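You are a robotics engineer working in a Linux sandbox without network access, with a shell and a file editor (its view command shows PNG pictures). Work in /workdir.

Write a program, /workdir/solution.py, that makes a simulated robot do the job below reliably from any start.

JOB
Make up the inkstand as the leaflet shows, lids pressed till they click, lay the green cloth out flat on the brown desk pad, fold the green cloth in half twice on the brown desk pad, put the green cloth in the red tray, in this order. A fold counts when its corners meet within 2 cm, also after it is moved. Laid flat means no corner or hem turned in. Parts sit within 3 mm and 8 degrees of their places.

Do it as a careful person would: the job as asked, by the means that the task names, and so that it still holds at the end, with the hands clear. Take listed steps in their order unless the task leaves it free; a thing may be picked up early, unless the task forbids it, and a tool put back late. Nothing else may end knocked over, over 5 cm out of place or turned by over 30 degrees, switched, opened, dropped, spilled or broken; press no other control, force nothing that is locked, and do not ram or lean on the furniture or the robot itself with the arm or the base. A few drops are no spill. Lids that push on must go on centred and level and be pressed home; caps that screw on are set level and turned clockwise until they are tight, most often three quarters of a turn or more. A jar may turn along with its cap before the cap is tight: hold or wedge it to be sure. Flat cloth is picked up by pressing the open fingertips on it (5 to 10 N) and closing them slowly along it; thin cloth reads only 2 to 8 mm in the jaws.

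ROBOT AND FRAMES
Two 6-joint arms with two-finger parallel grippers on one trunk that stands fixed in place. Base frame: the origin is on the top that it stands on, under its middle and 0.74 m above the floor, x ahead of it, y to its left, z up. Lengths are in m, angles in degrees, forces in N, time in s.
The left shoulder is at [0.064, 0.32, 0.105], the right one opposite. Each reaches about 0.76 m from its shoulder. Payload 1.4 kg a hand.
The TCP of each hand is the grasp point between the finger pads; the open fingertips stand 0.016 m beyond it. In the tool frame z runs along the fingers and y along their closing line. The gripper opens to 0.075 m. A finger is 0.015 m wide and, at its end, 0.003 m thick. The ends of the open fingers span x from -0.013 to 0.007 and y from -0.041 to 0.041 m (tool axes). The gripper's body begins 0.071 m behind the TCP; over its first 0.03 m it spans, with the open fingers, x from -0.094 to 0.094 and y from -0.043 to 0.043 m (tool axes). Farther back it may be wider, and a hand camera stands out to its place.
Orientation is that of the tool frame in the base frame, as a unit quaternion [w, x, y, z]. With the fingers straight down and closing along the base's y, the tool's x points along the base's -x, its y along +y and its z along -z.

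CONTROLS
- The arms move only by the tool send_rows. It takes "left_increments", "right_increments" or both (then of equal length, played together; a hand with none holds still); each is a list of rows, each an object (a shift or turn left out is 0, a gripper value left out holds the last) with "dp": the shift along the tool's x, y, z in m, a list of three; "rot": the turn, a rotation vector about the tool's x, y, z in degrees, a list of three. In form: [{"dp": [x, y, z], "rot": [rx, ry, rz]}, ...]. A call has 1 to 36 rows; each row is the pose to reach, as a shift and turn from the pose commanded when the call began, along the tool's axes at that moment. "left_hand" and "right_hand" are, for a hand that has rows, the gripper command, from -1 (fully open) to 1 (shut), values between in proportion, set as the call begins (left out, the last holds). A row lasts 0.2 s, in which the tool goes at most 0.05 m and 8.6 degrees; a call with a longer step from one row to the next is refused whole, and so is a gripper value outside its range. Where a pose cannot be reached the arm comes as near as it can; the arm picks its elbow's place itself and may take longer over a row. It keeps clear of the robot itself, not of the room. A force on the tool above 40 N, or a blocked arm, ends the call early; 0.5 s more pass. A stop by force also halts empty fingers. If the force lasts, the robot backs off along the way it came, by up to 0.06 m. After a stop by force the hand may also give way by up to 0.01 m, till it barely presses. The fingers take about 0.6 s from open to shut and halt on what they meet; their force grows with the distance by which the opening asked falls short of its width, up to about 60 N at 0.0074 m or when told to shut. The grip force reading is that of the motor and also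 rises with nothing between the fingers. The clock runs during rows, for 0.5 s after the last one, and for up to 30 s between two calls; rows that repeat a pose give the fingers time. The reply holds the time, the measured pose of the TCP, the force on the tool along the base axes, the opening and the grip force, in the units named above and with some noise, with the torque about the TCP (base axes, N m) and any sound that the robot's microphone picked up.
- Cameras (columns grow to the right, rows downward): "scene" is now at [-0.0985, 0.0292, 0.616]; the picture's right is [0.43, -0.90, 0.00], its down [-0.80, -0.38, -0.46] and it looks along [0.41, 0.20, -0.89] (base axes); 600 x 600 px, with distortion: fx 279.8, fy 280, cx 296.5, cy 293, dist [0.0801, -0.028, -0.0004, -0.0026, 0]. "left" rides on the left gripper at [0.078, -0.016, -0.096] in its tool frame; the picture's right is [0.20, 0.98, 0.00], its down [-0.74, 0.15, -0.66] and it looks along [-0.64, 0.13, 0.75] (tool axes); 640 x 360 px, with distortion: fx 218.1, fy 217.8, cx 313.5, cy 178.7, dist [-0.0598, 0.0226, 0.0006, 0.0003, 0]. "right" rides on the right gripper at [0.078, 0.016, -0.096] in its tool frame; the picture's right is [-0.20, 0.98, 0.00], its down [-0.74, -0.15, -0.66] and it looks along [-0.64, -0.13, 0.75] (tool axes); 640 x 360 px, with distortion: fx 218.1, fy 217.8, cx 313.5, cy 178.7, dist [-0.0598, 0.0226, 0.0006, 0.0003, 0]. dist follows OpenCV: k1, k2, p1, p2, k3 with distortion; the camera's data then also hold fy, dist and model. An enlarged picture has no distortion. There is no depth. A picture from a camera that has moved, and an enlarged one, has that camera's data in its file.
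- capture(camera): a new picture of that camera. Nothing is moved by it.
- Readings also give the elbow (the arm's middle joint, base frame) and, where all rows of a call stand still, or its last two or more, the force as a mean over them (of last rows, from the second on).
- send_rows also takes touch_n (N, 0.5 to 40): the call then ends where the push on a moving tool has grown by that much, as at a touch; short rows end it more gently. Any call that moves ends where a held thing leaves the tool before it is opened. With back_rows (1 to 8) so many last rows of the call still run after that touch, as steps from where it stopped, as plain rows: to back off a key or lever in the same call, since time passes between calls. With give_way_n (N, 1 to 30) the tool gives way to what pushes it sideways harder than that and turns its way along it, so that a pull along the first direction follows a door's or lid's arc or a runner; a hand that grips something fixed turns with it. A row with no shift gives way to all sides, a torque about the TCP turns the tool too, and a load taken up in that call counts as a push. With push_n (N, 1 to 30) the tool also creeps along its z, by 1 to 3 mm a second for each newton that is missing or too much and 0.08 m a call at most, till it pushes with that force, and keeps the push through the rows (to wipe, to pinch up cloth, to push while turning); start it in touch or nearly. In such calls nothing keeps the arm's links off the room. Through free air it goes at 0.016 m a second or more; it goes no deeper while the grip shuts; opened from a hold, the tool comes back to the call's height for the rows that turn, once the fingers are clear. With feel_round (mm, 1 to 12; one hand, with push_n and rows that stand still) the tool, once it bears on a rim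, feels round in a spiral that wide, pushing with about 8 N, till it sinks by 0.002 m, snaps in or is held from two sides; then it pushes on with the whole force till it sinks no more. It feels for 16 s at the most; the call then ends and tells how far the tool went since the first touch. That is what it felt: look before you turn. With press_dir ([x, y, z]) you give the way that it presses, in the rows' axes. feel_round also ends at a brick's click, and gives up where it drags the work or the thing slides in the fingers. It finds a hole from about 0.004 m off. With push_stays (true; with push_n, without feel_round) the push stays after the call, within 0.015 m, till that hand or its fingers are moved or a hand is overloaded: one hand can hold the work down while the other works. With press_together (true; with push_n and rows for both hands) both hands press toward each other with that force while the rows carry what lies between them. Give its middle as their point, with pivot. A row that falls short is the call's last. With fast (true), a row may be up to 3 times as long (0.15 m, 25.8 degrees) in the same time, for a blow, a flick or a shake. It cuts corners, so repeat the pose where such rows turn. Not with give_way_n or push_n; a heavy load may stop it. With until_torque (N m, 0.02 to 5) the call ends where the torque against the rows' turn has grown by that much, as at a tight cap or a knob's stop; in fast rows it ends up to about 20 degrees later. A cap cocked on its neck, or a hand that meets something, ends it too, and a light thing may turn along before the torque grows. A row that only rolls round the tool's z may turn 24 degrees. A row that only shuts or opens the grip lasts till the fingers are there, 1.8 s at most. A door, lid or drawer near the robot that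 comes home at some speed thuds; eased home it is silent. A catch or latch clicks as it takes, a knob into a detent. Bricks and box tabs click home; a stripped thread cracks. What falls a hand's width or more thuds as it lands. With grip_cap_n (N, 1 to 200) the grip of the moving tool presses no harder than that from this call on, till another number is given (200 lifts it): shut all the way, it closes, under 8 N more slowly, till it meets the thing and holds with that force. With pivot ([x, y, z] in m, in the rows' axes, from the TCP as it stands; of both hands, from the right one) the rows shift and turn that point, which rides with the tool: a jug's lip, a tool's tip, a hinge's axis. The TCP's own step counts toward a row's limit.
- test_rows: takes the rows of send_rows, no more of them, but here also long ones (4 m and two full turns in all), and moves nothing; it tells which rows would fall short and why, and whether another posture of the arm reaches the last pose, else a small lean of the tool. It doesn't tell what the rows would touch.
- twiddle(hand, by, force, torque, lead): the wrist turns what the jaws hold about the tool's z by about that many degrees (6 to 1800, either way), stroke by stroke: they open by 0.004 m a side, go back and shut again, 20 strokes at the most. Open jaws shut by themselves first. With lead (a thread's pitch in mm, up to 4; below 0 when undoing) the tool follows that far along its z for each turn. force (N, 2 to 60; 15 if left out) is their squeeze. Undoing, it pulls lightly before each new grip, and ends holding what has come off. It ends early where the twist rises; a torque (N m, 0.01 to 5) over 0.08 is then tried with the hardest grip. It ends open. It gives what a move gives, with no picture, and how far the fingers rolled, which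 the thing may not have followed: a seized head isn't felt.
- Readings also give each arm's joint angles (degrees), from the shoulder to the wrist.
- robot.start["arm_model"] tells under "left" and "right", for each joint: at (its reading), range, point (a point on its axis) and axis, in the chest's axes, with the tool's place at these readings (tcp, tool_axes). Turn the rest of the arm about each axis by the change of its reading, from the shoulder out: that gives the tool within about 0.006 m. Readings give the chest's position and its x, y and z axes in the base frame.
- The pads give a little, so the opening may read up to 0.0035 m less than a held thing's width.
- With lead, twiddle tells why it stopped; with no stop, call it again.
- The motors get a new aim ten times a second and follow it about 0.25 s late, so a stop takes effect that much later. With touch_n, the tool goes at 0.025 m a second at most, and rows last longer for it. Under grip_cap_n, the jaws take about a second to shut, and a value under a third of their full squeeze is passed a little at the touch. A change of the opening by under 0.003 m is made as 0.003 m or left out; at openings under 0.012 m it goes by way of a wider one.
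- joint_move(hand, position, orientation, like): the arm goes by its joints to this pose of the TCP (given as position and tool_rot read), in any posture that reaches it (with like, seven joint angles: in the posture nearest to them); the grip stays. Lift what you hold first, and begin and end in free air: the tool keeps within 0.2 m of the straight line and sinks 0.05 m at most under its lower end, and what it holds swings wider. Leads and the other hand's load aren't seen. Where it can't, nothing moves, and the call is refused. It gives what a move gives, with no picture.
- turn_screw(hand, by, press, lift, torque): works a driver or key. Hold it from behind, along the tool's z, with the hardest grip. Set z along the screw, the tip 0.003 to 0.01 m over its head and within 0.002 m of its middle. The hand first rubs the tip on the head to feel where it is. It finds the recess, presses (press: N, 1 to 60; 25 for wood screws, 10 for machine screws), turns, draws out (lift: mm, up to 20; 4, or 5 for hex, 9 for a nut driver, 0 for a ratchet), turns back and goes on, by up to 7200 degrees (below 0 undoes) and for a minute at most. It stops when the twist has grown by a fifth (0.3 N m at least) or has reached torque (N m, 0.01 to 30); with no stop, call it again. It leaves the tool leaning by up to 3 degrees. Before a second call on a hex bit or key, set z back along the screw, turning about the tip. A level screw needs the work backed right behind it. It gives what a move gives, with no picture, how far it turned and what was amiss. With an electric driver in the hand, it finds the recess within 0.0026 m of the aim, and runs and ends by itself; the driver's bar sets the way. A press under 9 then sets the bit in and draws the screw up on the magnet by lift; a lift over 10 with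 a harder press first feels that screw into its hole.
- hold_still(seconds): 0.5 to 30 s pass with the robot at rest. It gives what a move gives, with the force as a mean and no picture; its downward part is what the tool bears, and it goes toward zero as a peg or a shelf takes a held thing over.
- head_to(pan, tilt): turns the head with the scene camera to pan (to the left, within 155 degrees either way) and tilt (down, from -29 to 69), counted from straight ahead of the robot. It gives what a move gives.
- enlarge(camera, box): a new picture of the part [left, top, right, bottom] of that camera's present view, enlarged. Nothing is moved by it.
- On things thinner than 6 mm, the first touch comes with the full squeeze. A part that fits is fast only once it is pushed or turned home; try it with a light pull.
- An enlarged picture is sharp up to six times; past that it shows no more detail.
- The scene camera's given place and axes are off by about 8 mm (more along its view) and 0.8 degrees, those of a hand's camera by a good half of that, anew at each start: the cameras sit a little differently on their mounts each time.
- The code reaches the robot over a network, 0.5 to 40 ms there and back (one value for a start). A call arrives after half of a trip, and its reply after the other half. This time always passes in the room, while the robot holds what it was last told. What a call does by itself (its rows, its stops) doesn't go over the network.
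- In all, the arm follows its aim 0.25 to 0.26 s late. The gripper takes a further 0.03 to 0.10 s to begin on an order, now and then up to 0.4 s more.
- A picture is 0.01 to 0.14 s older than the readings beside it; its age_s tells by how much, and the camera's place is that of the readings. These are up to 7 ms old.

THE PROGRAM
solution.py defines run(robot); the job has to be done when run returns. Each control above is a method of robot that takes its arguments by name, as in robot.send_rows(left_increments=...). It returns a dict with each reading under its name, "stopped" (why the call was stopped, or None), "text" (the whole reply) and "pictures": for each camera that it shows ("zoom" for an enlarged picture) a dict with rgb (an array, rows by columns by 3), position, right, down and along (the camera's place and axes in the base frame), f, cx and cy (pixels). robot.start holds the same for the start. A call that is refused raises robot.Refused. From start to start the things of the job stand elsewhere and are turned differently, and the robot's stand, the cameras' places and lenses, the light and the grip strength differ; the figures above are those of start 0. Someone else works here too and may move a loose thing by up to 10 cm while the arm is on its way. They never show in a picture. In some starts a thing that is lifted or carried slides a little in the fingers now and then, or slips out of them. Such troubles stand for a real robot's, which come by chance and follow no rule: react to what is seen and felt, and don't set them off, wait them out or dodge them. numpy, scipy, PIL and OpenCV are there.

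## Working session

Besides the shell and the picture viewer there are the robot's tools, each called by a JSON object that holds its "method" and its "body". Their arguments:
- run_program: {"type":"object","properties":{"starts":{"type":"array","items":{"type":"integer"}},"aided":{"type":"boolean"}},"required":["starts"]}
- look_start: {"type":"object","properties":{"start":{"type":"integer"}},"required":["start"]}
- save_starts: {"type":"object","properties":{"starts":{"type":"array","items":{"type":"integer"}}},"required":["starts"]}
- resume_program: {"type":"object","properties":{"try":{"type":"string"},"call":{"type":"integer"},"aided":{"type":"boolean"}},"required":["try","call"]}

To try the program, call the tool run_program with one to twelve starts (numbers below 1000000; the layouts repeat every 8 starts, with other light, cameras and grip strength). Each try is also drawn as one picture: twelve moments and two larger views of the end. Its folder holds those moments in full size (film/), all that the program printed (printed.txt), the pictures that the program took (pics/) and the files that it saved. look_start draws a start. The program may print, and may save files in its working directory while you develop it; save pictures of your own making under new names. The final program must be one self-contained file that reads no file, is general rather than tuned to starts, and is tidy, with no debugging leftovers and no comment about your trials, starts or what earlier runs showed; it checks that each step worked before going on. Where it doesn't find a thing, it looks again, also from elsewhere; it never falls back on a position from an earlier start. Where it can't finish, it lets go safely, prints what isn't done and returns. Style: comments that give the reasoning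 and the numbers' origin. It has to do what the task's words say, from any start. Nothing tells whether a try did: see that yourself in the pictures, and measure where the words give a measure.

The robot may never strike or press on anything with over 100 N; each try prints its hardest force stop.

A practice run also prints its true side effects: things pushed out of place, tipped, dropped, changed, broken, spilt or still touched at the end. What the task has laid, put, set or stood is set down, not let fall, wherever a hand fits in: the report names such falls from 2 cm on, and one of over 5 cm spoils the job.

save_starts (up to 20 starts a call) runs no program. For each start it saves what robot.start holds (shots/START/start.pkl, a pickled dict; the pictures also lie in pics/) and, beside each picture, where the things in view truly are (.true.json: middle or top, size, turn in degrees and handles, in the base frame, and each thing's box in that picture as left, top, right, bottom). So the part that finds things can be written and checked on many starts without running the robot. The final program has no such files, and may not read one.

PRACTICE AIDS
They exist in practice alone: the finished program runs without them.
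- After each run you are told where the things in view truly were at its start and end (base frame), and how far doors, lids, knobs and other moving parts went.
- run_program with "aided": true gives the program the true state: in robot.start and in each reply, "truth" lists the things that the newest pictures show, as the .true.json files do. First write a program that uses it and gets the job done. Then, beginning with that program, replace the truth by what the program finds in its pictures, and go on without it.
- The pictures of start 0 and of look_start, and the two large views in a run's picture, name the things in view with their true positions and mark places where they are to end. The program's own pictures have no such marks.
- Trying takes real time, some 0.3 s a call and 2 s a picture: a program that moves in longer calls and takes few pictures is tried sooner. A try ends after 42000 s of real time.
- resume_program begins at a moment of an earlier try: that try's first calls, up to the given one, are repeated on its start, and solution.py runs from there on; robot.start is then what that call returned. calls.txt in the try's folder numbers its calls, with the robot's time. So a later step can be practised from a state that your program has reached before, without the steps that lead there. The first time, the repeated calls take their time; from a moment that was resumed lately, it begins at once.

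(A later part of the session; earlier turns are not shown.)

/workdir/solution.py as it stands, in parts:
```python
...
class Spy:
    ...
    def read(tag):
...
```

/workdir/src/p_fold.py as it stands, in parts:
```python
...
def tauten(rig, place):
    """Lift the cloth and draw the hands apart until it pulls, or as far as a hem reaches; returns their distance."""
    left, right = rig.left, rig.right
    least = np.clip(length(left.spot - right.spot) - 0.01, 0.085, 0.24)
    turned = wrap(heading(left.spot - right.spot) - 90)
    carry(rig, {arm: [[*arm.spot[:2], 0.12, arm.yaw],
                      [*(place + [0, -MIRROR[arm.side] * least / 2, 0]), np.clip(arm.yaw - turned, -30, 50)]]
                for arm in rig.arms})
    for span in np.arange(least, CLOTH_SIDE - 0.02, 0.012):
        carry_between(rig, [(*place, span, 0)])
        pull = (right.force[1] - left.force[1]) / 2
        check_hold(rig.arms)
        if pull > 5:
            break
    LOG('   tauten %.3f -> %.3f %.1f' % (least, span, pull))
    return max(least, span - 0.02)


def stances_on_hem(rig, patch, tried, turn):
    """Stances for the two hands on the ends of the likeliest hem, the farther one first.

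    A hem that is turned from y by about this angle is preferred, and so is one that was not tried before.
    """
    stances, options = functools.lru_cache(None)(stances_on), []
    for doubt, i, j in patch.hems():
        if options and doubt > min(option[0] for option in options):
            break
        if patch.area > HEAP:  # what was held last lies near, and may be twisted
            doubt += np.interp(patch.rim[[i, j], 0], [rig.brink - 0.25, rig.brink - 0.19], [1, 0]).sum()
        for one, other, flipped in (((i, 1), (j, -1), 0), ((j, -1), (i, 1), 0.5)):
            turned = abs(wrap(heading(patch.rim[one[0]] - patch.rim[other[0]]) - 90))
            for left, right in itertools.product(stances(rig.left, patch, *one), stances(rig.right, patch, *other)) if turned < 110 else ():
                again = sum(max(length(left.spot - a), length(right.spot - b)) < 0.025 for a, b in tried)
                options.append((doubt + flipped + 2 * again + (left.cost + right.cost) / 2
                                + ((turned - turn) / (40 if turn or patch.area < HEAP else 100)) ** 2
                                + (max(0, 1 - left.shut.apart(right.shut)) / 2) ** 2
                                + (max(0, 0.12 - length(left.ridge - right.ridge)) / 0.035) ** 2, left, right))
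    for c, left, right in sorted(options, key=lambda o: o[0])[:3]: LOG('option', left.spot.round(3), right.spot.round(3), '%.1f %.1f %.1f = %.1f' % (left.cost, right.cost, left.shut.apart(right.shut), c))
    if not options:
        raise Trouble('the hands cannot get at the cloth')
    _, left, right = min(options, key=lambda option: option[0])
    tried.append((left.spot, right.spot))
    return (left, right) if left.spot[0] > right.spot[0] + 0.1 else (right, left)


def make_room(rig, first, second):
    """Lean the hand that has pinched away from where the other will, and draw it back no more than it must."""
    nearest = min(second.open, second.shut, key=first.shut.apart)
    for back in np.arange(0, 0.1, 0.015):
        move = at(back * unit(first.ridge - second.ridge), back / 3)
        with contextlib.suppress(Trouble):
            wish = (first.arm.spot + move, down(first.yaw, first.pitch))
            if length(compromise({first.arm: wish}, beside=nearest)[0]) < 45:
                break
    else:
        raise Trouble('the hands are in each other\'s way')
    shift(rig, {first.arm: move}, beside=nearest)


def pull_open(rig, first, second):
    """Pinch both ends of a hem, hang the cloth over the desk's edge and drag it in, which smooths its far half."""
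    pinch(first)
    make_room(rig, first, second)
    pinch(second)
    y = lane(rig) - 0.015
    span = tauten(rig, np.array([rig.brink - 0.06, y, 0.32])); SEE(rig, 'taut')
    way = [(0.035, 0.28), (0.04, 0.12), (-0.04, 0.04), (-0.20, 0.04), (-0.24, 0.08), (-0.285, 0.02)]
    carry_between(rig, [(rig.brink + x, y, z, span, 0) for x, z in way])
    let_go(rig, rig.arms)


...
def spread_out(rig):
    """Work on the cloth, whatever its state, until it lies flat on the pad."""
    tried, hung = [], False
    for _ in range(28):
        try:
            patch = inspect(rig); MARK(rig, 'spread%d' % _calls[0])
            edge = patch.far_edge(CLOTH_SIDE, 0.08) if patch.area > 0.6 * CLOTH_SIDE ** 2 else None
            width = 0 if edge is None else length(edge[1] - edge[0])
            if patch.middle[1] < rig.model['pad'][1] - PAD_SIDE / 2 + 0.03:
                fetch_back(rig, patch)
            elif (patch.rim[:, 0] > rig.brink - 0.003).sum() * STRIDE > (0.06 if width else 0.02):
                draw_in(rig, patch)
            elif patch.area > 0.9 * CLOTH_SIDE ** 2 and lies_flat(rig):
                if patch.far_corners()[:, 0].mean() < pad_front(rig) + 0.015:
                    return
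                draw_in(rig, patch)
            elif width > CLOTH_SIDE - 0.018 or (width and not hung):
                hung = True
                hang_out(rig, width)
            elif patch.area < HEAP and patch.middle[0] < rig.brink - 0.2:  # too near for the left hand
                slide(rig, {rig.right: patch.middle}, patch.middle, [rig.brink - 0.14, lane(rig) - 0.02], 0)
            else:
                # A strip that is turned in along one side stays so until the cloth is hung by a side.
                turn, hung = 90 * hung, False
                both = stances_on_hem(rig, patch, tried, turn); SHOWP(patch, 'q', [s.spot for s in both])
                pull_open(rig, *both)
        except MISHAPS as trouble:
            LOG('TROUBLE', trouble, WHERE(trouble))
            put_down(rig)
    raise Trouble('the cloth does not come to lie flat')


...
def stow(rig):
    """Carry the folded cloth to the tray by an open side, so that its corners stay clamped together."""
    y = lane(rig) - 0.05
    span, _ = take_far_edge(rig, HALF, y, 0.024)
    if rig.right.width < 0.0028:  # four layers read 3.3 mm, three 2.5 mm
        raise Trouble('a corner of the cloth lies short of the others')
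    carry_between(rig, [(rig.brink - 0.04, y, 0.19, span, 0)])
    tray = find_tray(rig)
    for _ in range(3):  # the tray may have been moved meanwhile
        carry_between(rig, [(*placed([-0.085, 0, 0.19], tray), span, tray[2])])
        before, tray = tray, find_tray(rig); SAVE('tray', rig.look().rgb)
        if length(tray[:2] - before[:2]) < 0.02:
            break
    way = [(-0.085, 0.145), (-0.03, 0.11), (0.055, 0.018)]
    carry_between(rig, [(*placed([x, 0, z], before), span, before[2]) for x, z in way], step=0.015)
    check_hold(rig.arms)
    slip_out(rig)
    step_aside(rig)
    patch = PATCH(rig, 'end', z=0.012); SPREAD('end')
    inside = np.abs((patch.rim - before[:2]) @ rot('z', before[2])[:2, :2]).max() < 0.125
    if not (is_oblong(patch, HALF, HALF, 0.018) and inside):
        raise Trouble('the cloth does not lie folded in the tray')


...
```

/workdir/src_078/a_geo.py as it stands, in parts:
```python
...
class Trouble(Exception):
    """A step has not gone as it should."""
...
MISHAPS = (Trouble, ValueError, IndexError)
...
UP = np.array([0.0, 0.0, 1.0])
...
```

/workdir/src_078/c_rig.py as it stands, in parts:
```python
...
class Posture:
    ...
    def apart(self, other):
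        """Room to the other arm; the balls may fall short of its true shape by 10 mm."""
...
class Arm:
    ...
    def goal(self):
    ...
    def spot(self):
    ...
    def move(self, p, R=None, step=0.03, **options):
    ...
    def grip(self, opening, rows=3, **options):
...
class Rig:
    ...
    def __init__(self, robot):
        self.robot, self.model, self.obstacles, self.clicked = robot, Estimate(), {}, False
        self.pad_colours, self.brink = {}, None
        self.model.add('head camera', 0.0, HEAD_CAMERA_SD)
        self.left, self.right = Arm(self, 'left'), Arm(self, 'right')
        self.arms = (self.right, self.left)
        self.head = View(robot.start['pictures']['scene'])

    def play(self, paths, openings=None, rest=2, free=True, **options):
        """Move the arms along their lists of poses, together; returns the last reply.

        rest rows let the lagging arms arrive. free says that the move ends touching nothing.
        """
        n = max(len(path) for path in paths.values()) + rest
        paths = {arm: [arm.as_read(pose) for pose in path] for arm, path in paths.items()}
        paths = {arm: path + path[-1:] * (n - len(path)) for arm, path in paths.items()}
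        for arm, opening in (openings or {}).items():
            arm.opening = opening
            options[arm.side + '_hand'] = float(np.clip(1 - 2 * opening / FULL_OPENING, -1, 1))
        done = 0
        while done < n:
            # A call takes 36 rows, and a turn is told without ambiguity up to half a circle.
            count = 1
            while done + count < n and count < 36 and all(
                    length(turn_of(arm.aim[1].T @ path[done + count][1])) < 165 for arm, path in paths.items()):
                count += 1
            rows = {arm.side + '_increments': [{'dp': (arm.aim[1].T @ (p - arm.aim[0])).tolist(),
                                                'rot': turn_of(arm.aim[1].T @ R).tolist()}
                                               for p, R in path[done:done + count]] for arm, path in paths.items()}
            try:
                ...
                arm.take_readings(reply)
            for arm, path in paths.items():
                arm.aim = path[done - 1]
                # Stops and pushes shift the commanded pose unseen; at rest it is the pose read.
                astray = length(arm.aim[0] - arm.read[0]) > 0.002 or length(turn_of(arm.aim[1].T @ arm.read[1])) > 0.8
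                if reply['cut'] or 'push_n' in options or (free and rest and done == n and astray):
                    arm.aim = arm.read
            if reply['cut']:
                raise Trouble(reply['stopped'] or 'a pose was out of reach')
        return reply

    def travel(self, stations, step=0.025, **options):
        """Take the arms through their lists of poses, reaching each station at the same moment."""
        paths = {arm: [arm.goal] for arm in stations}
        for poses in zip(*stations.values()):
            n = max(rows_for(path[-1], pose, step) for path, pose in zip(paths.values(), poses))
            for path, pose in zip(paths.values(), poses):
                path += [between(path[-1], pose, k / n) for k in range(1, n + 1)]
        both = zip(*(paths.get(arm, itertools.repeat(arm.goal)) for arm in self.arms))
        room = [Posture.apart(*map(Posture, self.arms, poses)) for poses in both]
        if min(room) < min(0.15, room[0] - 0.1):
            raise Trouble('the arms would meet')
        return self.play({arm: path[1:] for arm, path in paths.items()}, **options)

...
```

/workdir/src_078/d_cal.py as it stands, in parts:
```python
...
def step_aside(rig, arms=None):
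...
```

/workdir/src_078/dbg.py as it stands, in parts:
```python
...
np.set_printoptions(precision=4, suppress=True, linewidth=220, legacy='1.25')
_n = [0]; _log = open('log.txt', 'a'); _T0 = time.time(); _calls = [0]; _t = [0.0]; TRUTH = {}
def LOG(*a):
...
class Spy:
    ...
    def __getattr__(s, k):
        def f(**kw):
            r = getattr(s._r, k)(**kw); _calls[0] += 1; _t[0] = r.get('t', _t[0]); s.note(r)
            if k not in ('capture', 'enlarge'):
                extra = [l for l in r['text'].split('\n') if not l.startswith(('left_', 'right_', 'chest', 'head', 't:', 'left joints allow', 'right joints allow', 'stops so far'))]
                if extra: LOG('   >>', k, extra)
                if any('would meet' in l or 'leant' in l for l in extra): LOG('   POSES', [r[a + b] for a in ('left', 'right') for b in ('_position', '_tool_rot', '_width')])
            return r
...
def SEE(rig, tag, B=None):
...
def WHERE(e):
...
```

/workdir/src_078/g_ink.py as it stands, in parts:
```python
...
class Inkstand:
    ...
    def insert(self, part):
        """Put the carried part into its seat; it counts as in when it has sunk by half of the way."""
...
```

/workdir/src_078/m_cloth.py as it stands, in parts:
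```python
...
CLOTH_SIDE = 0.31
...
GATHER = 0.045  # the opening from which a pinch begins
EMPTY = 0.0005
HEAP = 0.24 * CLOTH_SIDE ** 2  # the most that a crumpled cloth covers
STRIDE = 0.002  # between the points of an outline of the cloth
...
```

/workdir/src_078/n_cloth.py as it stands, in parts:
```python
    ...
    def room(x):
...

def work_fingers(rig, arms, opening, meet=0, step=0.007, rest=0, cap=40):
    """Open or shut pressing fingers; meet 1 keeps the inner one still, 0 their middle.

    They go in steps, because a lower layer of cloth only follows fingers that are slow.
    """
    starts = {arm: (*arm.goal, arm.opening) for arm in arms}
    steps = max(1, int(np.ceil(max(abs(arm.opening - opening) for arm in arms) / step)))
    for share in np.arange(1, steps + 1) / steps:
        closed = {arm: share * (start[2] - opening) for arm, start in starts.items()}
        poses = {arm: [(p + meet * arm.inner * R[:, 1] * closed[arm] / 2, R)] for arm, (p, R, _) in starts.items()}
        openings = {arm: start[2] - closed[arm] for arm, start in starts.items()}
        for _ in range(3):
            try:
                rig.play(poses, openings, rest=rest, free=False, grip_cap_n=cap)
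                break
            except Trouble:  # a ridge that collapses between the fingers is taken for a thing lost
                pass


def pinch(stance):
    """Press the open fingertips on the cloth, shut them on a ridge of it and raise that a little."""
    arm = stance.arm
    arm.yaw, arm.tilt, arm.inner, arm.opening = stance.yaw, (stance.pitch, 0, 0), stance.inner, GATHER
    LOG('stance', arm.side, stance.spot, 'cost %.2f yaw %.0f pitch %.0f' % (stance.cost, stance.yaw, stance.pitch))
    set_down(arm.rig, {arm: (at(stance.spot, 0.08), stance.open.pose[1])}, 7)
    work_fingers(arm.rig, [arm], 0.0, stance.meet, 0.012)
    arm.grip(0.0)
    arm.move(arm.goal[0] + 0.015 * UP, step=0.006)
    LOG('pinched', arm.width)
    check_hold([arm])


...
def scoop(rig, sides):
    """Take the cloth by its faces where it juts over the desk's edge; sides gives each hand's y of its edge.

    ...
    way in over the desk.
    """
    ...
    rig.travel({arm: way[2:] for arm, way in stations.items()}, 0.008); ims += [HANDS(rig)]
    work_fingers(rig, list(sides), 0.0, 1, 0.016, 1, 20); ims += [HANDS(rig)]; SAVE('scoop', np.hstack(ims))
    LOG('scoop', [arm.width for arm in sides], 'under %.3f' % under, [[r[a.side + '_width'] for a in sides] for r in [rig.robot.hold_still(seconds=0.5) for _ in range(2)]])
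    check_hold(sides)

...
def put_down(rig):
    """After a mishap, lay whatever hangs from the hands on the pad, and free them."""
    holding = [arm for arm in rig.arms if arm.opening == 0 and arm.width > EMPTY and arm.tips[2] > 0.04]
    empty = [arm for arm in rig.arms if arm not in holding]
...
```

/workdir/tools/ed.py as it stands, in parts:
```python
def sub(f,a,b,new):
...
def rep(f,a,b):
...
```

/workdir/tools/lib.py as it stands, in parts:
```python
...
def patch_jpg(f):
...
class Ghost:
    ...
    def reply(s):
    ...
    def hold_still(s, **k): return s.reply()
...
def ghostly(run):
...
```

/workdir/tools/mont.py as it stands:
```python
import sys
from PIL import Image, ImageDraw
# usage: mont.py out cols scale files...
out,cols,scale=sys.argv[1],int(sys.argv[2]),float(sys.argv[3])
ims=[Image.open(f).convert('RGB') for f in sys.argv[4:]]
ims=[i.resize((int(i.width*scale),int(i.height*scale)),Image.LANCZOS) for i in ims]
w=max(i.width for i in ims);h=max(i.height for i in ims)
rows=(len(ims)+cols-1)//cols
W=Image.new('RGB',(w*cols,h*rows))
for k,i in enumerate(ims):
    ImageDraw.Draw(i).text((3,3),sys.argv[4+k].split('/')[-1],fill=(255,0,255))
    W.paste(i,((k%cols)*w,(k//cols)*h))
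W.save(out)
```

```bash
cd /workdir; for s in 24 25 26 27 28 29 30 31 32 33; do echo "== $s $(grep -c 'MARK spread' runs/078_start$s/log.txt) rounds; $(grep -E 'MARK (ink|flat[0-9])$' runs/078_start$s/log.txt | tr '\n' ' ')"; grep TROUBLE runs/078_start$s/log.txt | cut -c1-150 | head -12; done; python3 tools/mont.py pics/m.png 3 0.7 runs/079_start27/d*_end.jpg $(ls runs/079_start27/d*_tray.jpg | tail -1) $(ls runs/079_start27/d*_p.jpg | tail -1)
```

```text
== 24 25 rounds; [230 355s] MARK ink [456 769s] MARK flat4 [573 969s] MARK flat3 [1140 1991s] MARK flat2 
[209 321s] TROUBLE stopped in row 10 (left hand): the held thing left the tool; the commanded pose is now the measured one ['place', 'come_over', 'go'
[228 352s] TROUBLE the blue pen is not to be found ['pick', 'survey'] 0.0745 [0.2471 0.6473 0.1566] [([0.141, 0.457, 0.031], 87), ([0.105, 0.638, 0.07
[256 404s] TROUBLE the arms would meet ['pull_open', 'pinch', 'set_down', 'travel']
[283 457s] TROUBLE a hand does not hold the cloth ['pull_open', 'pinch', 'check_hold']
[496 831s] TROUBLE the lower half does not lie smooth ['fold_once']
[732 1238s] TROUBLE a corner of the cloth lies short of the others ['stow']
== 25 43 rounds; [238 373s] MARK ink [1111 1943s] MARK flat4 [1656 2934s] MARK flat3 
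[1223 2132s] TROUBLE the corners of the second fold do not meet ['fold_again']
[1251 2172s] TROUBLE a hand does not hold the cloth ['pull_open', 'pinch', 'check_hold']
[1280 2216s] TROUBLE a hand does not hold the cloth ['pull_open', 'pinch', 'check_hold']
[1347 2349s] TROUBLE the arms would meet ['pull_open', 'pinch', 'set_down', 'travel']
[1454 2556s] TROUBLE a hand does not hold the cloth ['pull_open', 'pinch', 'check_hold']
== 26 124 rounds; [223 340s] MARK ink [546 922s] MARK flat4 
[248 388s] TROUBLE the arms would meet ['pull_open', 'pinch', 'set_down', 'travel']
[274 433s] TROUBLE a hand does not hold the cloth ['pull_open', 'pinch', 'check_hold']
[303 480s] TROUBLE the arms would meet ['pull_open', 'tauten', 'carry', 'travel']
[338 542s] TROUBLE the arms would meet ['pull_open', 'tauten', 'carry_between', 'carry', 'travel']
[602 1010s] TROUBLE the lower half does not lie smooth ['fold_once']
[1548 2686s] TROUBLE the cloth does not come to lie flat ['spread_out']
[2483 4332s] TROUBLE the cloth does not come to lie flat ['spread_out']
[3416 5975s] TROUBLE the cloth does not come to lie flat ['spread_out']
[4352 7631s] TROUBLE the cloth does not come to lie flat ['spread_out']
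== 27 6 rounds; [235 357s] MARK ink [399 648s] MARK flat4 
[262 405s] TROUBLE a pose was out of reach ['pull_open', 'pinch', 'set_down', 'travel', 'play']
== 28 13 rounds; [236 362s] MARK ink [492 820s] MARK flat4 [611 1020s] MARK flat3 
[102 153s] TROUBLE stopped in row 2 (left hand): the held thing left the tool; the commanded pose is now the measured one ['pick', 'grasp', 'rise', 't
[371 609s] TROUBLE the cloth shows no straight edge ['hang_out', 'take_far_edge']
[384 627s] TROUBLE a hand does not hold the cloth ['pull_open', 'pinch', 'check_hold']
[533 882s] TROUBLE the lower half does not lie smooth ['fold_once']
== 29 7 rounds; [233 368s] MARK ink [408 696s] MARK flat4 
[259 416s] TROUBLE the arms would meet ['pull_open', 'pinch', 'set_down', 'travel']
== 30 15 rounds; [238 369s] MARK ink [416 692s] MARK flat4 [829 1423s] MARK flat3 
[262 411s] TROUBLE the left arm finds no clear way ['pull_open', 'pinch', 'set_down', 'go', 'way']
[588 992s] TROUBLE the cloth does not lie folded in the tray ['stow']
[632 1074s] TROUBLE a hand does not hold the cloth ['pull_open', 'pinch', 'check_hold']
[662 1120s] TROUBLE a hand does not hold the cloth ['pull_open', 'pinch', 'check_hold']
== 31 11 rounds; [229 353s] MARK ink [510 855s] MARK flat4 
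[254 400s] TROUBLE the arms would meet ['pull_open', 'pinch', 'set_down', 'travel']
[272 434s] TROUBLE the arms would meet ['pull_open', 'pinch', 'set_down', 'travel']
[299 479s] TROUBLE a hand does not hold the cloth ['pull_open', 'pinch', 'check_hold']
[328 529s] TROUBLE a hand does not hold the cloth ['pull_open', 'pinch', 'check_hold']
[357 577s] TROUBLE the arms would meet ['pull_open', 'tauten', 'carry', 'travel']
== 32 27 rounds; [232 357s] MARK ink [501 826s] MARK flat4 [857 1434s] MARK flat3 [1244 2092s] MARK flat2 
[267 414s] TROUBLE a hand does not hold the cloth ['pull_open', 'pinch', 'check_hold']
[285 445s] TROUBLE a hand does not hold the cloth ['pull_open', 'pinch', 'check_hold']
[613 1013s] TROUBLE the corners of the second fold do not meet ['fold_again']
[666 1106s] TROUBLE the arms would meet ['pull_open', 'pinch', 'set_down', 'travel']
[682 1130s] TROUBLE a hand does not hold the cloth ['pull_open', 'pinch', 'check_hold']
[984 1647s] TROUBLE the corners of the second fold do not meet ['fold_again']
[1038 1742s] TROUBLE the arms would meet ['pull_open', 'pinch', 'set_down', 'travel']
[1054 1769s] TROUBLE a hand does not hold the cloth ['pull_open', 'pinch', 'check_hold']
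[1069 1791s] TROUBLE a hand does not hold the cloth ['pull_open', 'pinch', 'check_hold']
[1084 1814s] TROUBLE a hand does not hold the cloth ['pull_open', 'pinch', 'check_hold']
[1110 1857s] TROUBLE the arms would meet ['pull_open', 'tauten', 'carry', 'travel']
== 33 140 rounds; [227 356s] MARK ink 
[1183 2096s] TROUBLE the cloth does not come to lie flat ['spread_out']
[2110 3787s] TROUBLE the cloth does not come to lie flat ['spread_out']
[3037 5476s] TROUBLE the cloth does not come to lie flat ['spread_out']
[3949 7138s] TROUBLE the cloth does not come to lie flat ['spread_out']
[4823 8715s] TROUBLE the cloth does not come to lie flat ['spread_out']
```

View /workdir/pics/m.png

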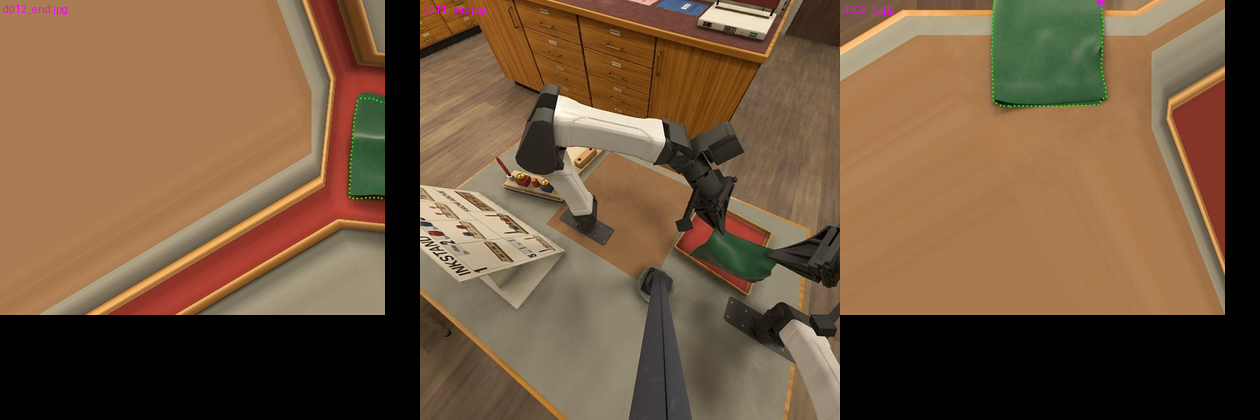

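```bash
cd /workdir && cat tools/lib.py; cat /tmp/t23.py; sed -n 1,149p src/d_cal.py | grep -n "def \|ASIDE"
```

```text
import glob, os, pickle, json, sys
os.makedirs('/tmp/w', exist_ok=True); os.chdir('/tmp/w')
for f in sorted(glob.glob('/workdir/src/[a-y]_*.py')) + ['/workdir/src/dbg.py']:
    exec(compile(open(f).read(), f, 'exec'))
def loadpic(path):
    d = json.load(open(path[:-4] + '.json')); d['rgb'] = np.array(Image.open(path).convert('RGB')); return d
class Fake:
    Refused = Exception
    def __init__(s, start): s.start = start
def offline(mark):
    d = pickle.load(open('/workdir/runs/' + mark, 'rb')); rig = Rig(Fake(d['start'])); m = rig.model
    m.slots, m.x, m.prior, m.sd, m.cov = d['model']; rig.head.__dict__ = d['head']
    for a, s in zip((rig.left, rig.right), d['arms']):
        a.aim, a.opening, a.mount, a.lens.__dict__ = s; a.read = a.aim
    return rig, d['extra']
def show(ims, cols, name='m'):
    h = max(i.shape[0] for i in ims); w = max(i.shape[1] for i in ims); rows = -(-len(ims) // cols)
    W = np.zeros((h * rows, w * cols, 3), np.uint8)
    for k, i in enumerate(ims):
        i = np.clip(i, 0, 255); i = np.dstack([i] * 3) if i.ndim == 2 else i
        W[k // cols * h:k // cols * h + i.shape[0], k % cols * w:k % cols * w + i.shape[1]] = i
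    Image.fromarray(W).save('/workdir/pics/%s.png' % name)
def replayed(run, mark, back=0):
    """rig + Patch from the last head zoom taken before the mark"""
    rig, _ = offline('%s/mark_%s.pkl' % (run, mark)); d = pickle.load(open('/workdir/runs/%s/mark_%s.pkl' % (run, mark), 'rb')); rig.__dict__.update(d['more'])
    return rig, d
def patch_from(rig, path, z=0.002):
    rig.look = lambda *a: rig.adopt(View(loadpic(path)))
    return Patch(rig, z)
def patch_jpg(f):
    im = np.zeros(CLOTH_PLAN.xy.shape[:2] + (3,), np.float32); im[...] = (170, 120, 80)
    im[::-1, ::-1][30:480, 70:620] = np.array(Image.open(f))
    marks = grown((im[..., 2] > im[..., 1] + 15) | (im[..., 1] > 175), 2)
    rgb = cv2.inpaint(im.astype(np.uint8), marks.astype(np.uint8), 2, cv2.INPAINT_TELEA).astype(np.float32)
    m = ndimage.binary_opening(rgb[..., 1] > 1.03 * rgb[..., 0] + 2, iterations=1); m = ndimage.binary_fill_holes(ndimage.binary_closing(largest(m, m), iterations=2))
    P = Patch.__new__(Patch); P.trace(m, rgb[..., 1]); P.rgb = rgb; return P
class Ghost:
    """kinematic stand-in for the robot"""
    Refused = Exception
    def __init__(s, rig): s.rig, s.start, s.t, s.least = rig, rig.robot.start, 0, 9; s.pose = {a.side: a.aim for a in rig.arms}
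    def reply(s):
        r = dict(text='', stopped=None)
        for k, (p, R) in s.pose.items():
            r[k + '_position'], r[k + '_tool_rot'], r[k + '_width'], r[k + '_ft_force'] = p, np.roll(Rotation.from_matrix(R).as_quat(), 1), 0.002, [0, 0, 0]
        return r
    def hold_still(s, **k): return s.reply()
    def send_rows(s, **kw):
        start = dict(s.pose); n = max(len(kw.get(k + '_increments', [])) for k in start); s.t += 0.5 + 0.2 * n
        for i in range(n):
            for k, (p, R) in start.items():
                if k + '_increments' in kw: r = kw[k + '_increments'][i]; s.pose[k] = (p + R @ r['dp'], R @ turn(r['rot']))
            P = [Posture(a, a.truly(s.pose[a.side])) for a in s.rig.arms]
            v = np.r_[P[0].room, P[1].room, P[0].apart(P[1])]
            if v.min() < s.least:
                import traceback; s.least = v.min(); s.where = ([x.name for x in traceback.extract_stack()][2:-2], i, n, int(v.argmin()))
        return s.reply()
def ghostly(run):
    global SHOWP, SEE, HANDS, SAVE
    rig, d = replayed(run, 'cal'); rig.robot = Ghost(rig); rig.look = lambda *a: None
    SHOWP = SEE = SAVE = lambda *a: None; HANDS = lambda rig: np.zeros((2, 2))
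    return rig
exec(open('/workdir/tools/lib.py').read())
LOG=lambda *a: print(*a) if a[0] in('tight',) else None
class P:
    def __init__(s,q): s.q=np.array(q)
    def quadrangle(s): return s.q
for run in ('073_start20','073_start18','073_start16','073_start21'):
    rig = ghostly(run); b=rig.brink; step_aside(rig)
    def rep_(t): print(run,t,round(rig.robot.least,2), rig.robot.where); rig.robot.least=9
    y=lane(rig)
    turn_round(rig,P([[0.24,y+.155],[0.24,y-.155],[0.395,y-.155],[0.395,y+.155]]),[0,0.11],-90,[b-0.19,y-0.03]); step_aside(rig); rep_('strip')
    y-=0.07
    turn_round(rig,P([[0.24,y+.078],[0.24,y-.078],[0.395,y-.078],[0.395,y+.078]]),[0.044,0.044],90,[b-0.13,lane(rig)-0.04]); step_aside(rig); rep_('square')
    scoop(rig,{rig.right:0.05,rig.left:0.195}); rep_('scoop')
10:def find_fingertips(shown, gone, local):
32:def learn_fingertips(arm):
49:def pad_alone(view, where, hidden):
70:def learn_from(arm, poses, name, outline, tint, strong):
84:    def fitted(names, view, hidden):
96:def learn_pad(rig):
122:ASIDE = {'left': ([0.31, 0.44, 0.20], 25.0), 'right': ([0.36, -0.25, 0.16], 10.0)}  # out of the head's sight of the pad
125:def find_tray(rig):
142:def find_brink(rig):
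```

```bash
cd /workdir && cat > /tmp/t24.py <<'EOF'
exec(open('/workdir/tools/lib.py').read())
LOG=lambda *a: None
n=bad=0; t0=time.time()
for s in map(int, sys.argv[1:]):
    run='078_start%d'%s
    for f in sorted(glob.glob('/workdir/runs/%s/d*_q.jpg'%run))[:4]:
        P=patch_jpg(f)
        if P.area>0.35*CLOTH_SIDE**2: continue
        rig=ghostly(run); rig.brink=0.447; step_aside(rig); n+=1
        try:
            both=stances_on_hem(rig,P,[],0); pull_open(rig,*both); r='ok'
        except MISHAPS as t: r='%s %s'%(t,WHERE(t)); bad+=1
        print(s,f[-10:],'%.2f'%(P.area/CLOTH_SIDE**2),[(b.arm.side[0],(b.spot*1000).round(),round(b.yaw),b.pitch) for b in both],'%.2f'%rig.robot.least,r,flush=True)
print(bad,n,time.time()-t0)
EOF
export OMP_NUM_THREADS=1; (python3 /tmp/t24.py 24 25 26 27 28 > /tmp/a.txt & python3 /tmp/t24.py 29 30 31 32 33 > /tmp/b.txt; wait; cat /tmp/a.txt /tmp/b.txt | sed 's/array//g')
```

```text
24 d034_q.jpg 0.18 [('l', ([377., 161.]), 66, 0), ('r', ([253., 153.]), 134, 8)] 0.61 the arms would meet ['pull_open', 'tauten', 'carry', 'travel']
24 d036_q.jpg 0.19 [('l', ([376., 150.]), 60, 0), ('r', ([252., 152.]), 128, 8)] 0.49 the arms would meet ['pull_open', 'tauten', 'carry', 'travel']
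24 d038_q.jpg 0.19 [('r', ([259., 138.]), 133, 0), ('l', ([316., 231.]), 66, 0)] 0.55 the arms would meet ['pull_open', 'tauten', 'carry', 'travel']
24 d041_q.jpg 0.32 [('l', ([306., 234.]), 72, 0), ('r', ([174., 122.]), 148, 16)] 1.24 the arms would meet ['pull_open', 'tauten', 'carry', 'travel']
25 d026_q.jpg 0.20 [('r', ([233., 155.]), 130, 8), ('l', ([256., 269.]), 76, 0)] 0.89 the arms would meet ['pull_open', 'tauten', 'carry', 'travel']
25 d137_q.jpg 0.27 [('r', ([359., 104.]), 102, 8), ('l', ([369., 229.]), 6, 0)] -1.20 ok
26 d024_q.jpg 0.18 [('r', ([366., 140.]), 98, 24), ('l', ([324., 231.]), 27, 0)] 0.69 ok
26 d026_q.jpg 0.20 [('r', ([363., 136.]), 91, 24), ('l', ([333., 238.]), 35, 0)] 0.63 ok
26 d028_q.jpg 0.20 [('r', ([233., 171.]), 82, 16), ('l', ([289., 246.]), 74, 0)] 0.31 the arms would meet ['pull_open', 'tauten', 'carry', 'travel']
26 d030_q.jpg 0.23 [('r', ([227., 175.]), 93, 16), ('l', ([286., 257.]), 23, 0)] 1.14 the arms would meet ['pull_open', 'pinch', 'set_down', 'travel']
27 d023_q.jpg 0.18 [('l', ([380., 150.]), 57, 0), ('r', ([254., 152.]), 129, 8)] 0.20 the arms would meet ['pull_open', 'tauten', 'carry', 'travel']
27 d025_q.jpg 0.21 [('r', ([268., 128.]), 88, 8), ('l', ([266., 234.]), 51, 0)] 0.52 ok
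28 d027_q.jpg 0.22 [('r', ([364., 142.]), 43, 24), ('l', ([188., 213.]), 41, 0)] 0.81 ok
8 13 51.06291079521179
29 d025_q.jpg 0.19 [('l', ([361., 156.]), 62, 0), ('r', ([237., 160.]), 128, 8)] 0.19 the arms would meet ['pull_open', 'tauten', 'carry', 'travel']
29 d027_q.jpg 0.21 [('r', ([361., 129.]), 102, 24), ('l', ([333., 236.]), 24, 0)] 0.74 ok
30 d025_q.jpg 0.30 [('r', ([356., 150.]), 60, 24), ('l', ([153., 174.]), -98, -16)] 1.05 the left arm finds no clear way ['pull_open', 'pinch', 'set_down', 'go', 'way']
30 d027_q.jpg 0.29 [('r', ([345., 125.]), 119, 24), ('l', ([153., 173.]), -98, -16)] 0.59 ok
30 d060_q.jpg 0.21 [('r', ([258., 114.]), 45, 8), ('l', ([315., 229.]), 10, 0)] 0.64 ok
31 d026_q.jpg 0.18 [('l', ([368., 149.]), 57, 0), ('r', ([245., 134.]), 87, 8)] 0.38 the arms would meet ['pull_open', 'tauten', 'carry_between', 'carry', 'travel']
31 d028_q.jpg 0.21 [('r', ([366., 108.]), 86, 16), ('l', ([249., 131.]), -103, 0)] 1.08 the arms would meet ['pull_open', 'pinch', 'set_down', 'travel']
31 d030_q.jpg 0.22 [('r', ([357., 112.]), 71, 16), ('l', ([341., 226.]), 36, 0)] 0.43 ok
31 d032_q.jpg 0.20 [('r', ([277., 116.]), 91, 8), ('l', ([276., 219.]), 61, 0)] 0.63 ok
32 d027_q.jpg 0.19 [('r', ([253., 139.]), 95, 8), ('l', ([242., 245.]), 41, 0)] 0.36 ok
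32 d029_q.jpg 0.20 [('r', ([245., 141.]), 135, 0), ('l', ([287., 245.]), 73, 0)] 0.41 the arms would meet ['pull_open', 'tauten', 'carry', 'travel']
32 d031_q.jpg 0.22 [('r', ([217., 142.]), -7, 0), ('l', ([252., 227.]), 49, 0)] 1.16 the arms would meet ['pull_open', 'pinch', 'set_down', 'travel']
32 d065_q.jpg 0.26 [('r', ([349.,  55.]), 93, 0), ('l', ([373., 179.]), -1, 0)] 0.49 ok
33 d023_q.jpg 0.21 [('r', ([253., 138.]), 96, 8), ('l', ([222., 250.]), 64, 0)] 0.54 ok
6 14 59.039254665374756
```

```bash
cd /workdir && python3 - <<'EOF'
import sys; sys.path.insert(0,'tools')
from ed import *
rep('c_rig.py',"self.pad_colours, self.brink = {}, None","self.pad_colours, self.brink, self.rehearsing = {}, None, False")
rep('c_rig.py',"""        done = 0
        while done < n:
""","""        if self.rehearsing:
            for arm, path in paths.items():
                arm.aim, arm.read, arm.width = path[-1], path[-1], max(arm.opening, 0.002)
            return
        done = 0
        while done < n:
""")
rep('c_rig.py',"""                raise Trouble(reply['stopped'] or 'a pose was out of reach')
        return reply
""","""                raise Trouble(reply['stopped'] or 'a pose was out of reach')

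    def can_do(self, action):
        \"\"\"Whether the arms have room for all moves of an action, which is only thought through.\"\"\"
        states, self.rehearsing = [dict(vars(arm)) for arm in self.arms], True
        try:
            action()
            return True
        except Trouble:
            return False
        finally:
            self.rehearsing = False
            for arm, state in zip(self.arms, states):
                vars(arm).update(state)
""")
rep('c_rig.py',"together; returns the last reply.","together.")
rep('c_rig.py',"if min(room) < min(0.15, room[0] - 0.1):","if min(room) < (0.45 if self.rehearsing else min(0.15, room[0] - 0.1)):")
rep('m_cloth.py',"EMPTY = 0.0005\n","NIP = 0.0004  # asked for this opening, the fingers hold cloth with 10 N; shut hard, they mat its layers together\nEMPTY = 0.0008  # one layer reads 1.7 mm\n")
rep('n_cloth.py',"step=0.007, rest=0, cap=40):","step=0.007, rest=0):")
rep('n_cloth.py',"free=False, grip_cap_n=cap)","free=False, grip_cap_n=200)")
rep('n_cloth.py',"""    work_fingers(arm.rig, [arm], 0.0, stance.meet, 0.012)
    arm.grip(0.0)
    arm.move(arm.goal[0] + 0.015 * UP, step=0.006)
    LOG('pinched', arm.width)""","""    work_fingers(arm.rig, [arm], NIP, stance.meet, 0.012)
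    arm.move(arm.goal[0] + 0.015 * UP, step=0.004)
    if not arm.rig.rehearsing: LOG('pinched', arm.width)""")
rep('n_cloth.py',"    LOG('stance', arm.side","    if not arm.rig.rehearsing: LOG('stance', arm.side")
rep('n_cloth.py',"work_fingers(rig, list(sides), 0.0, 1, 0.016, 1, 20)","work_fingers(rig, list(sides), NIP, 1, 0.016, 1)")
rep('n_cloth.py',"[[r[a.side + '_width'] for a in sides] for r in [rig.robot.hold_still(seconds=0.5) for _ in range(2)]])","[[(r[a.side + '_width'], r[a.side + '_finger_force']) for a in sides] for r in [rig.robot.hold_still(seconds=0.5)]])")
rep('n_cloth.py',"arm.opening == 0 and","arm.opening < EMPTY and")
rep('p_fold.py',"    LOG('   tauten","    if not rig.rehearsing: LOG('   tauten")
rep('p_fold.py',"; SEE(rig, 'taut')","")
sub('p_fold.py',"    for c, left, right in sorted(options","def make_room","""    for c, left, right in sorted(options, key=lambda option: option[0])[:12]:
        tried.append((left.spot, right.spot))
        both = (left, right) if left.spot[0] > right.spot[0] + 0.1 else (right, left)
        LOG('option', left.spot.round(3), right.spot.round(3), '%.1f %.1f %.1f = %.1f' % (left.cost, right.cost, left.shut.apart(right.shut), c))
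        if rig.can_do(lambda: pull_open(rig, *both)):
            return both
    raise Trouble('the hands cannot get at the cloth')


""")
rep('p_fold.py',"""        if options and doubt > min(option[0] for option in options):
""","""        if sum(option[0] < doubt for option in options) >= 12:
""")
rep('dbg.py',"            r = getattr(s._r, k)(**kw);","            if _t[0] > CAP[0]: raise SystemError('time cap')\n            r = getattr(s._r, k)(**kw);")
rep('dbg.py',"_n = [0];","CAP = [2000]; _n = [0];")
EOF
grep -n "= .*\.play(\|= .*\.follow(\|= push(\|= .*\.move(\|reply" src/[d-p]_*.py | head; sed -i "s/^LOG=lambda \*a: None/K=[0]\ndef LOG(*a): K[0]+=a[0]=='option'/; s/r,flush=True)/r,K,flush=True); K[0]=0/; s/        try:/        both=[]\n        try:/" /tmp/t24.py; export OMP_NUM_THREADS=1; (python3 /tmp/t24.py 24 25 26 27 28 > /tmp/a.txt & python3 /tmp/t24.py 29 30 31 32 33 > /tmp/b.txt; wait; cat /tmp/a.txt /tmp/b.txt | sed 's/array//g')
```

```text
24 d034_q.jpg 0.18 [('r', ([376., 147.]), 103, 24), ('l', ([326., 234.]), 33, 0)] 0.43 ok [8]
24 d036_q.jpg 0.19 [('r', ([256., 138.]), 89, 8), ('l', ([264., 232.]), 47, 0)] 0.59 ok [4]
24 d038_q.jpg 0.19 [('r', ([362., 112.]), 91, 16), ('l', ([353., 209.]), 12, 0)] 0.77 ok [2]
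24 d041_q.jpg 0.32 [('l', ([315., 246.]), 31, 0), ('r', ([174., 122.]), 148, 16)] 0.54 ok [4]
25 d026_q.jpg 0.20 [('r', ([238., 142.]), 92, 8), ('l', ([245., 255.]), 30, 0)] 0.56 ok [2]
25 d137_q.jpg 0.27 [('r', ([359., 104.]), 102, 8), ('l', ([369., 229.]), 6, 0)] -1.20 ok [1]
26 d024_q.jpg 0.18 [('r', ([366., 140.]), 98, 24), ('l', ([324., 231.]), 27, 0)] 0.69 ok [1]
26 d026_q.jpg 0.20 [('r', ([363., 136.]), 91, 24), ('l', ([333., 238.]), 35, 0)] 0.63 ok [1]
26 d028_q.jpg 0.20 [('r', ([224., 156.]), 36, 8), ('l', ([281., 235.]), 40, 0)] 0.23 ok [2]
26 d030_q.jpg 0.23 [('r', ([221., 158.]), 46, 8), ('l', ([291., 258.]), 10, 0)] -0.52 ok [2]
27 d023_q.jpg 0.18 [('r', ([377., 138.]), 91, 24), ('l', ([260., 138.]), -90, 0)] 0.48 ok [4]
27 d025_q.jpg 0.21 [('r', ([268., 128.]), 88, 8), ('l', ([266., 234.]), 51, 0)] 0.53 ok [1]
28 d027_q.jpg 0.22 [('r', ([364., 142.]), 43, 24), ('l', ([188., 213.]), 41, 0)] 0.81 ok [1]
0 13 116.53097343444824
29 d025_q.jpg 0.19 [('r', ([359., 143.]), 98, 24), ('l', ([325., 236.]), 32, 0)] 0.50 ok [10]
29 d027_q.jpg 0.21 [('r', ([361., 129.]), 102, 24), ('l', ([333., 236.]), 24, 0)] 0.74 ok [1]
30 d025_q.jpg 0.30 [('r', ([355., 129.]), 117, 24), ('l', ([153., 174.]), -98, -16)] -0.90 ok [2]
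30 d027_q.jpg 0.29 [('r', ([345., 125.]), 119, 24), ('l', ([153., 173.]), -98, -16)] 0.75 ok [1]
30 d060_q.jpg 0.21 [('r', ([258., 114.]), 45, 8), ('l', ([315., 229.]), 10, 0)] 0.64 ok [1]
31 d026_q.jpg 0.18 [('r', ([365., 136.]), 94, 24), ('l', ([258., 223.]), 49, 0)] 0.76 ok [10]
31 d028_q.jpg 0.21 [('r', ([235., 157.]), 159, 0), ('l', ([269., 243.]), -84, 0)] 0.48 ok [2]
31 d030_q.jpg 0.22 [('r', ([261., 123.]), 83, 8), ('l', ([268., 221.]), 56, 0)] 0.47 ok [3]
31 d032_q.jpg 0.20 [('r', ([277., 116.]), 91, 8), ('l', ([276., 219.]), 61, 0)] 0.51 ok [1]
32 d027_q.jpg 0.19 [('r', ([247., 152.]), 133, 8), ('l', ([242., 245.]), 41, 0)] 0.51 ok [2]
32 d029_q.jpg 0.20 [('r', ([230., 147.]), -3, 0), ('l', ([278., 233.]), 34, 0)] 0.61 ok [3]
32 d031_q.jpg 0.22 [('r', ([231., 135.]), 132, 0), ('l', ([257., 242.]), -91, 0)] 0.75 ok [4]
32 d065_q.jpg 0.26 [('r', ([349.,  55.]), 93, 0), ('l', ([373., 179.]), -1, 0)] 0.60 ok [1]
33 d023_q.jpg 0.21 [('r', ([253., 138.]), 96, 8), ('l', ([222., 250.]), 64, 0)] 0.54 ok [1]
0 14 142.85519981384277
```

```bash
cd /workdir && python3 - <<'EOF'
import sys; sys.path.insert(0,'tools')
from ed import *
sub('c_rig.py',"        both = zip(*(paths.get","        return self.play({arm: path[1:]","""        both = [list(map(Posture, self.arms, poses))
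                for poses in zip(*(paths.get(arm, itertools.repeat(arm.goal)) for arm in self.arms))]
        room = [right.apart(left) for right, left in both]
        if min(room) < min(0.15, room[0] - 0.1):
            raise Trouble('the arms would meet')
        if self.rehearsing and (min(room) < 0.45 or min(each.room.min() for pair in both for each in pair) < 0.2):
            raise Trouble('the arms would have too little room to spare')
""")
rep('p_fold.py',"tried, hung = [], False","tried, hung = [], 0")
rep('p_fold.py',"""            elif width > CLOTH_SIDE - 0.018 or (width and not hung):
                hung = True
""","""            elif width and hung < (2 if width > CLOTH_SIDE - 0.008 else 1):
                hung += 1
""")
rep('p_fold.py',"turn, hung = 90 * hung, False","turn, hung = 90 if hung else 0, 0")
rep('p_fold.py',"way = [(-0.085, 0.145), (-0.03, 0.11), (0.055, 0.018)]","way = [(-0.085, 0.145), (-0.03, 0.11), (0.05, 0.03), (0.075, 0.016)]")
rep('p_fold.py',"if rig.right.width < 0.0028:","if rig.right.width < 0.0018:")
EOF
tools/b.sh; python3 /tmp/t24.py 25 26| sed 's/array//g'; cp -r src src_088
```

```text
25 d026_q.jpg 0.20 [('r', ([238., 142.]), 92, 8), ('l', ([245., 255.]), 30, 0)] 0.56 ok [2]
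25 d137_q.jpg 0.27 [('r', ([363., 122.]), 55, 16), ('l', ([344., 249.]), -84, 0)] 0.33 ok [2]
26 d024_q.jpg 0.18 [('r', ([366., 140.]), 98, 24), ('l', ([324., 231.]), 27, 0)] 0.69 ok [1]
26 d026_q.jpg 0.20 [('r', ([363., 136.]), 91, 24), ('l', ([333., 238.]), 35, 0)] 0.63 ok [1]
26 d028_q.jpg 0.20 [('r', ([224., 156.]), 36, 8), ('l', ([281., 235.]), 40, 0)] 0.23 ok [2]
26 d030_q.jpg 0.23 [('r', ([227., 175.]), 93, 16), ('l', ([291., 258.]), 10, 0)] 0.61 ok [4]
0 6 48.116769552230835
```

```bash
cd /workdir && sed 's/if P.area>0.35/if P.area<0.35/; s/\[:4\]/[:9]/' /tmp/t24.py > /tmp/t25.py; export OMP_NUM_THREADS=1; (python3 /tmp/t25.py 24 25 26 27 28 > /tmp/a.txt & python3 /tmp/t25.py 29 30 31 32 33 > /tmp/b.txt; wait; cat /tmp/a.txt /tmp/b.txt | sed 's/array//g')
```

```text
24 d107_q.jpg 0.90 [('r', ([416.,  96.]), 5, 24), ('l', ([123.,  83.]), -2, 0)] 0.43 ok [3]
25 d029_q.jpg 0.53 [('r', ([282.,  52.]), -28, 0), ('l', ([336., 290.]), 4, 0)] 0.72 ok [1]
25 d040_q.jpg 0.91 [('r', ([391.,  86.]), 94, 16), ('l', ([135.,  72.]), -89, 0)] 0.85 ok [1]
25 d151_q.jpg 0.40 [('l', ([355., 232.]), -51, 0), ('r', ([221., 117.]), 47, 0)] 0.72 ok [1]
26 d035_q.jpg 0.45 [('r', ([317., 112.]), 109, 8), ('l', ([266., 286.]), 30, 0)] 0.22 ok [1]
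26 d044_q.jpg 0.81 [('r', ([391.,  97.]), 94, 24), ('l', ([141.,  83.]), -93, 0)] 0.78 ok [1]
28 d030_q.jpg 0.41 [('r', ([344., 197.]), 53, 32), ('l', ([180., 298.]), 48, 0)] 0.85 ok [1]
28 d033_q.jpg 0.51 [('r', ([358., 102.]), 98, 16), ('l', ([148., 100.]), 10, 0)] 0.83 ok [1]
28 d038_q.jpg 0.87 [('l', ([430., 159.]), 14, 0), ('r', ([172.,  70.]), 98, 0)] 0.73 ok [1]
0 9 68.85162711143494
29 d030_q.jpg 0.39 [('r', ([279.,  67.]), 145, 0), ('l', ([328., 233.]), 16, 0)] 0.80 ok [1]
30 d030_q.jpg 0.61 [('r', ([373., 169.]), 78, 32), ('l', ([311., 320.]), 32, 16)] 0.81 ok [1]
30 d067_q.jpg 0.54 [('r', ([361., 210.]), 76, 40), ('l', ([266., 352.]), -17, 0)] 0.76 ok [1]
31 d039_q.jpg 0.39 [('r', ([345., 165.]), 81, 24), ('l', ([276., 283.]), 41, 0)] 0.48 ok [4]
32 d075_q.jpg 0.58 [('r', ([366., 243.]), 66, 40), ('l', ([178., 311.]), 72, -8)] 0.58 ok [1]
0 5 38.963364601135254
```

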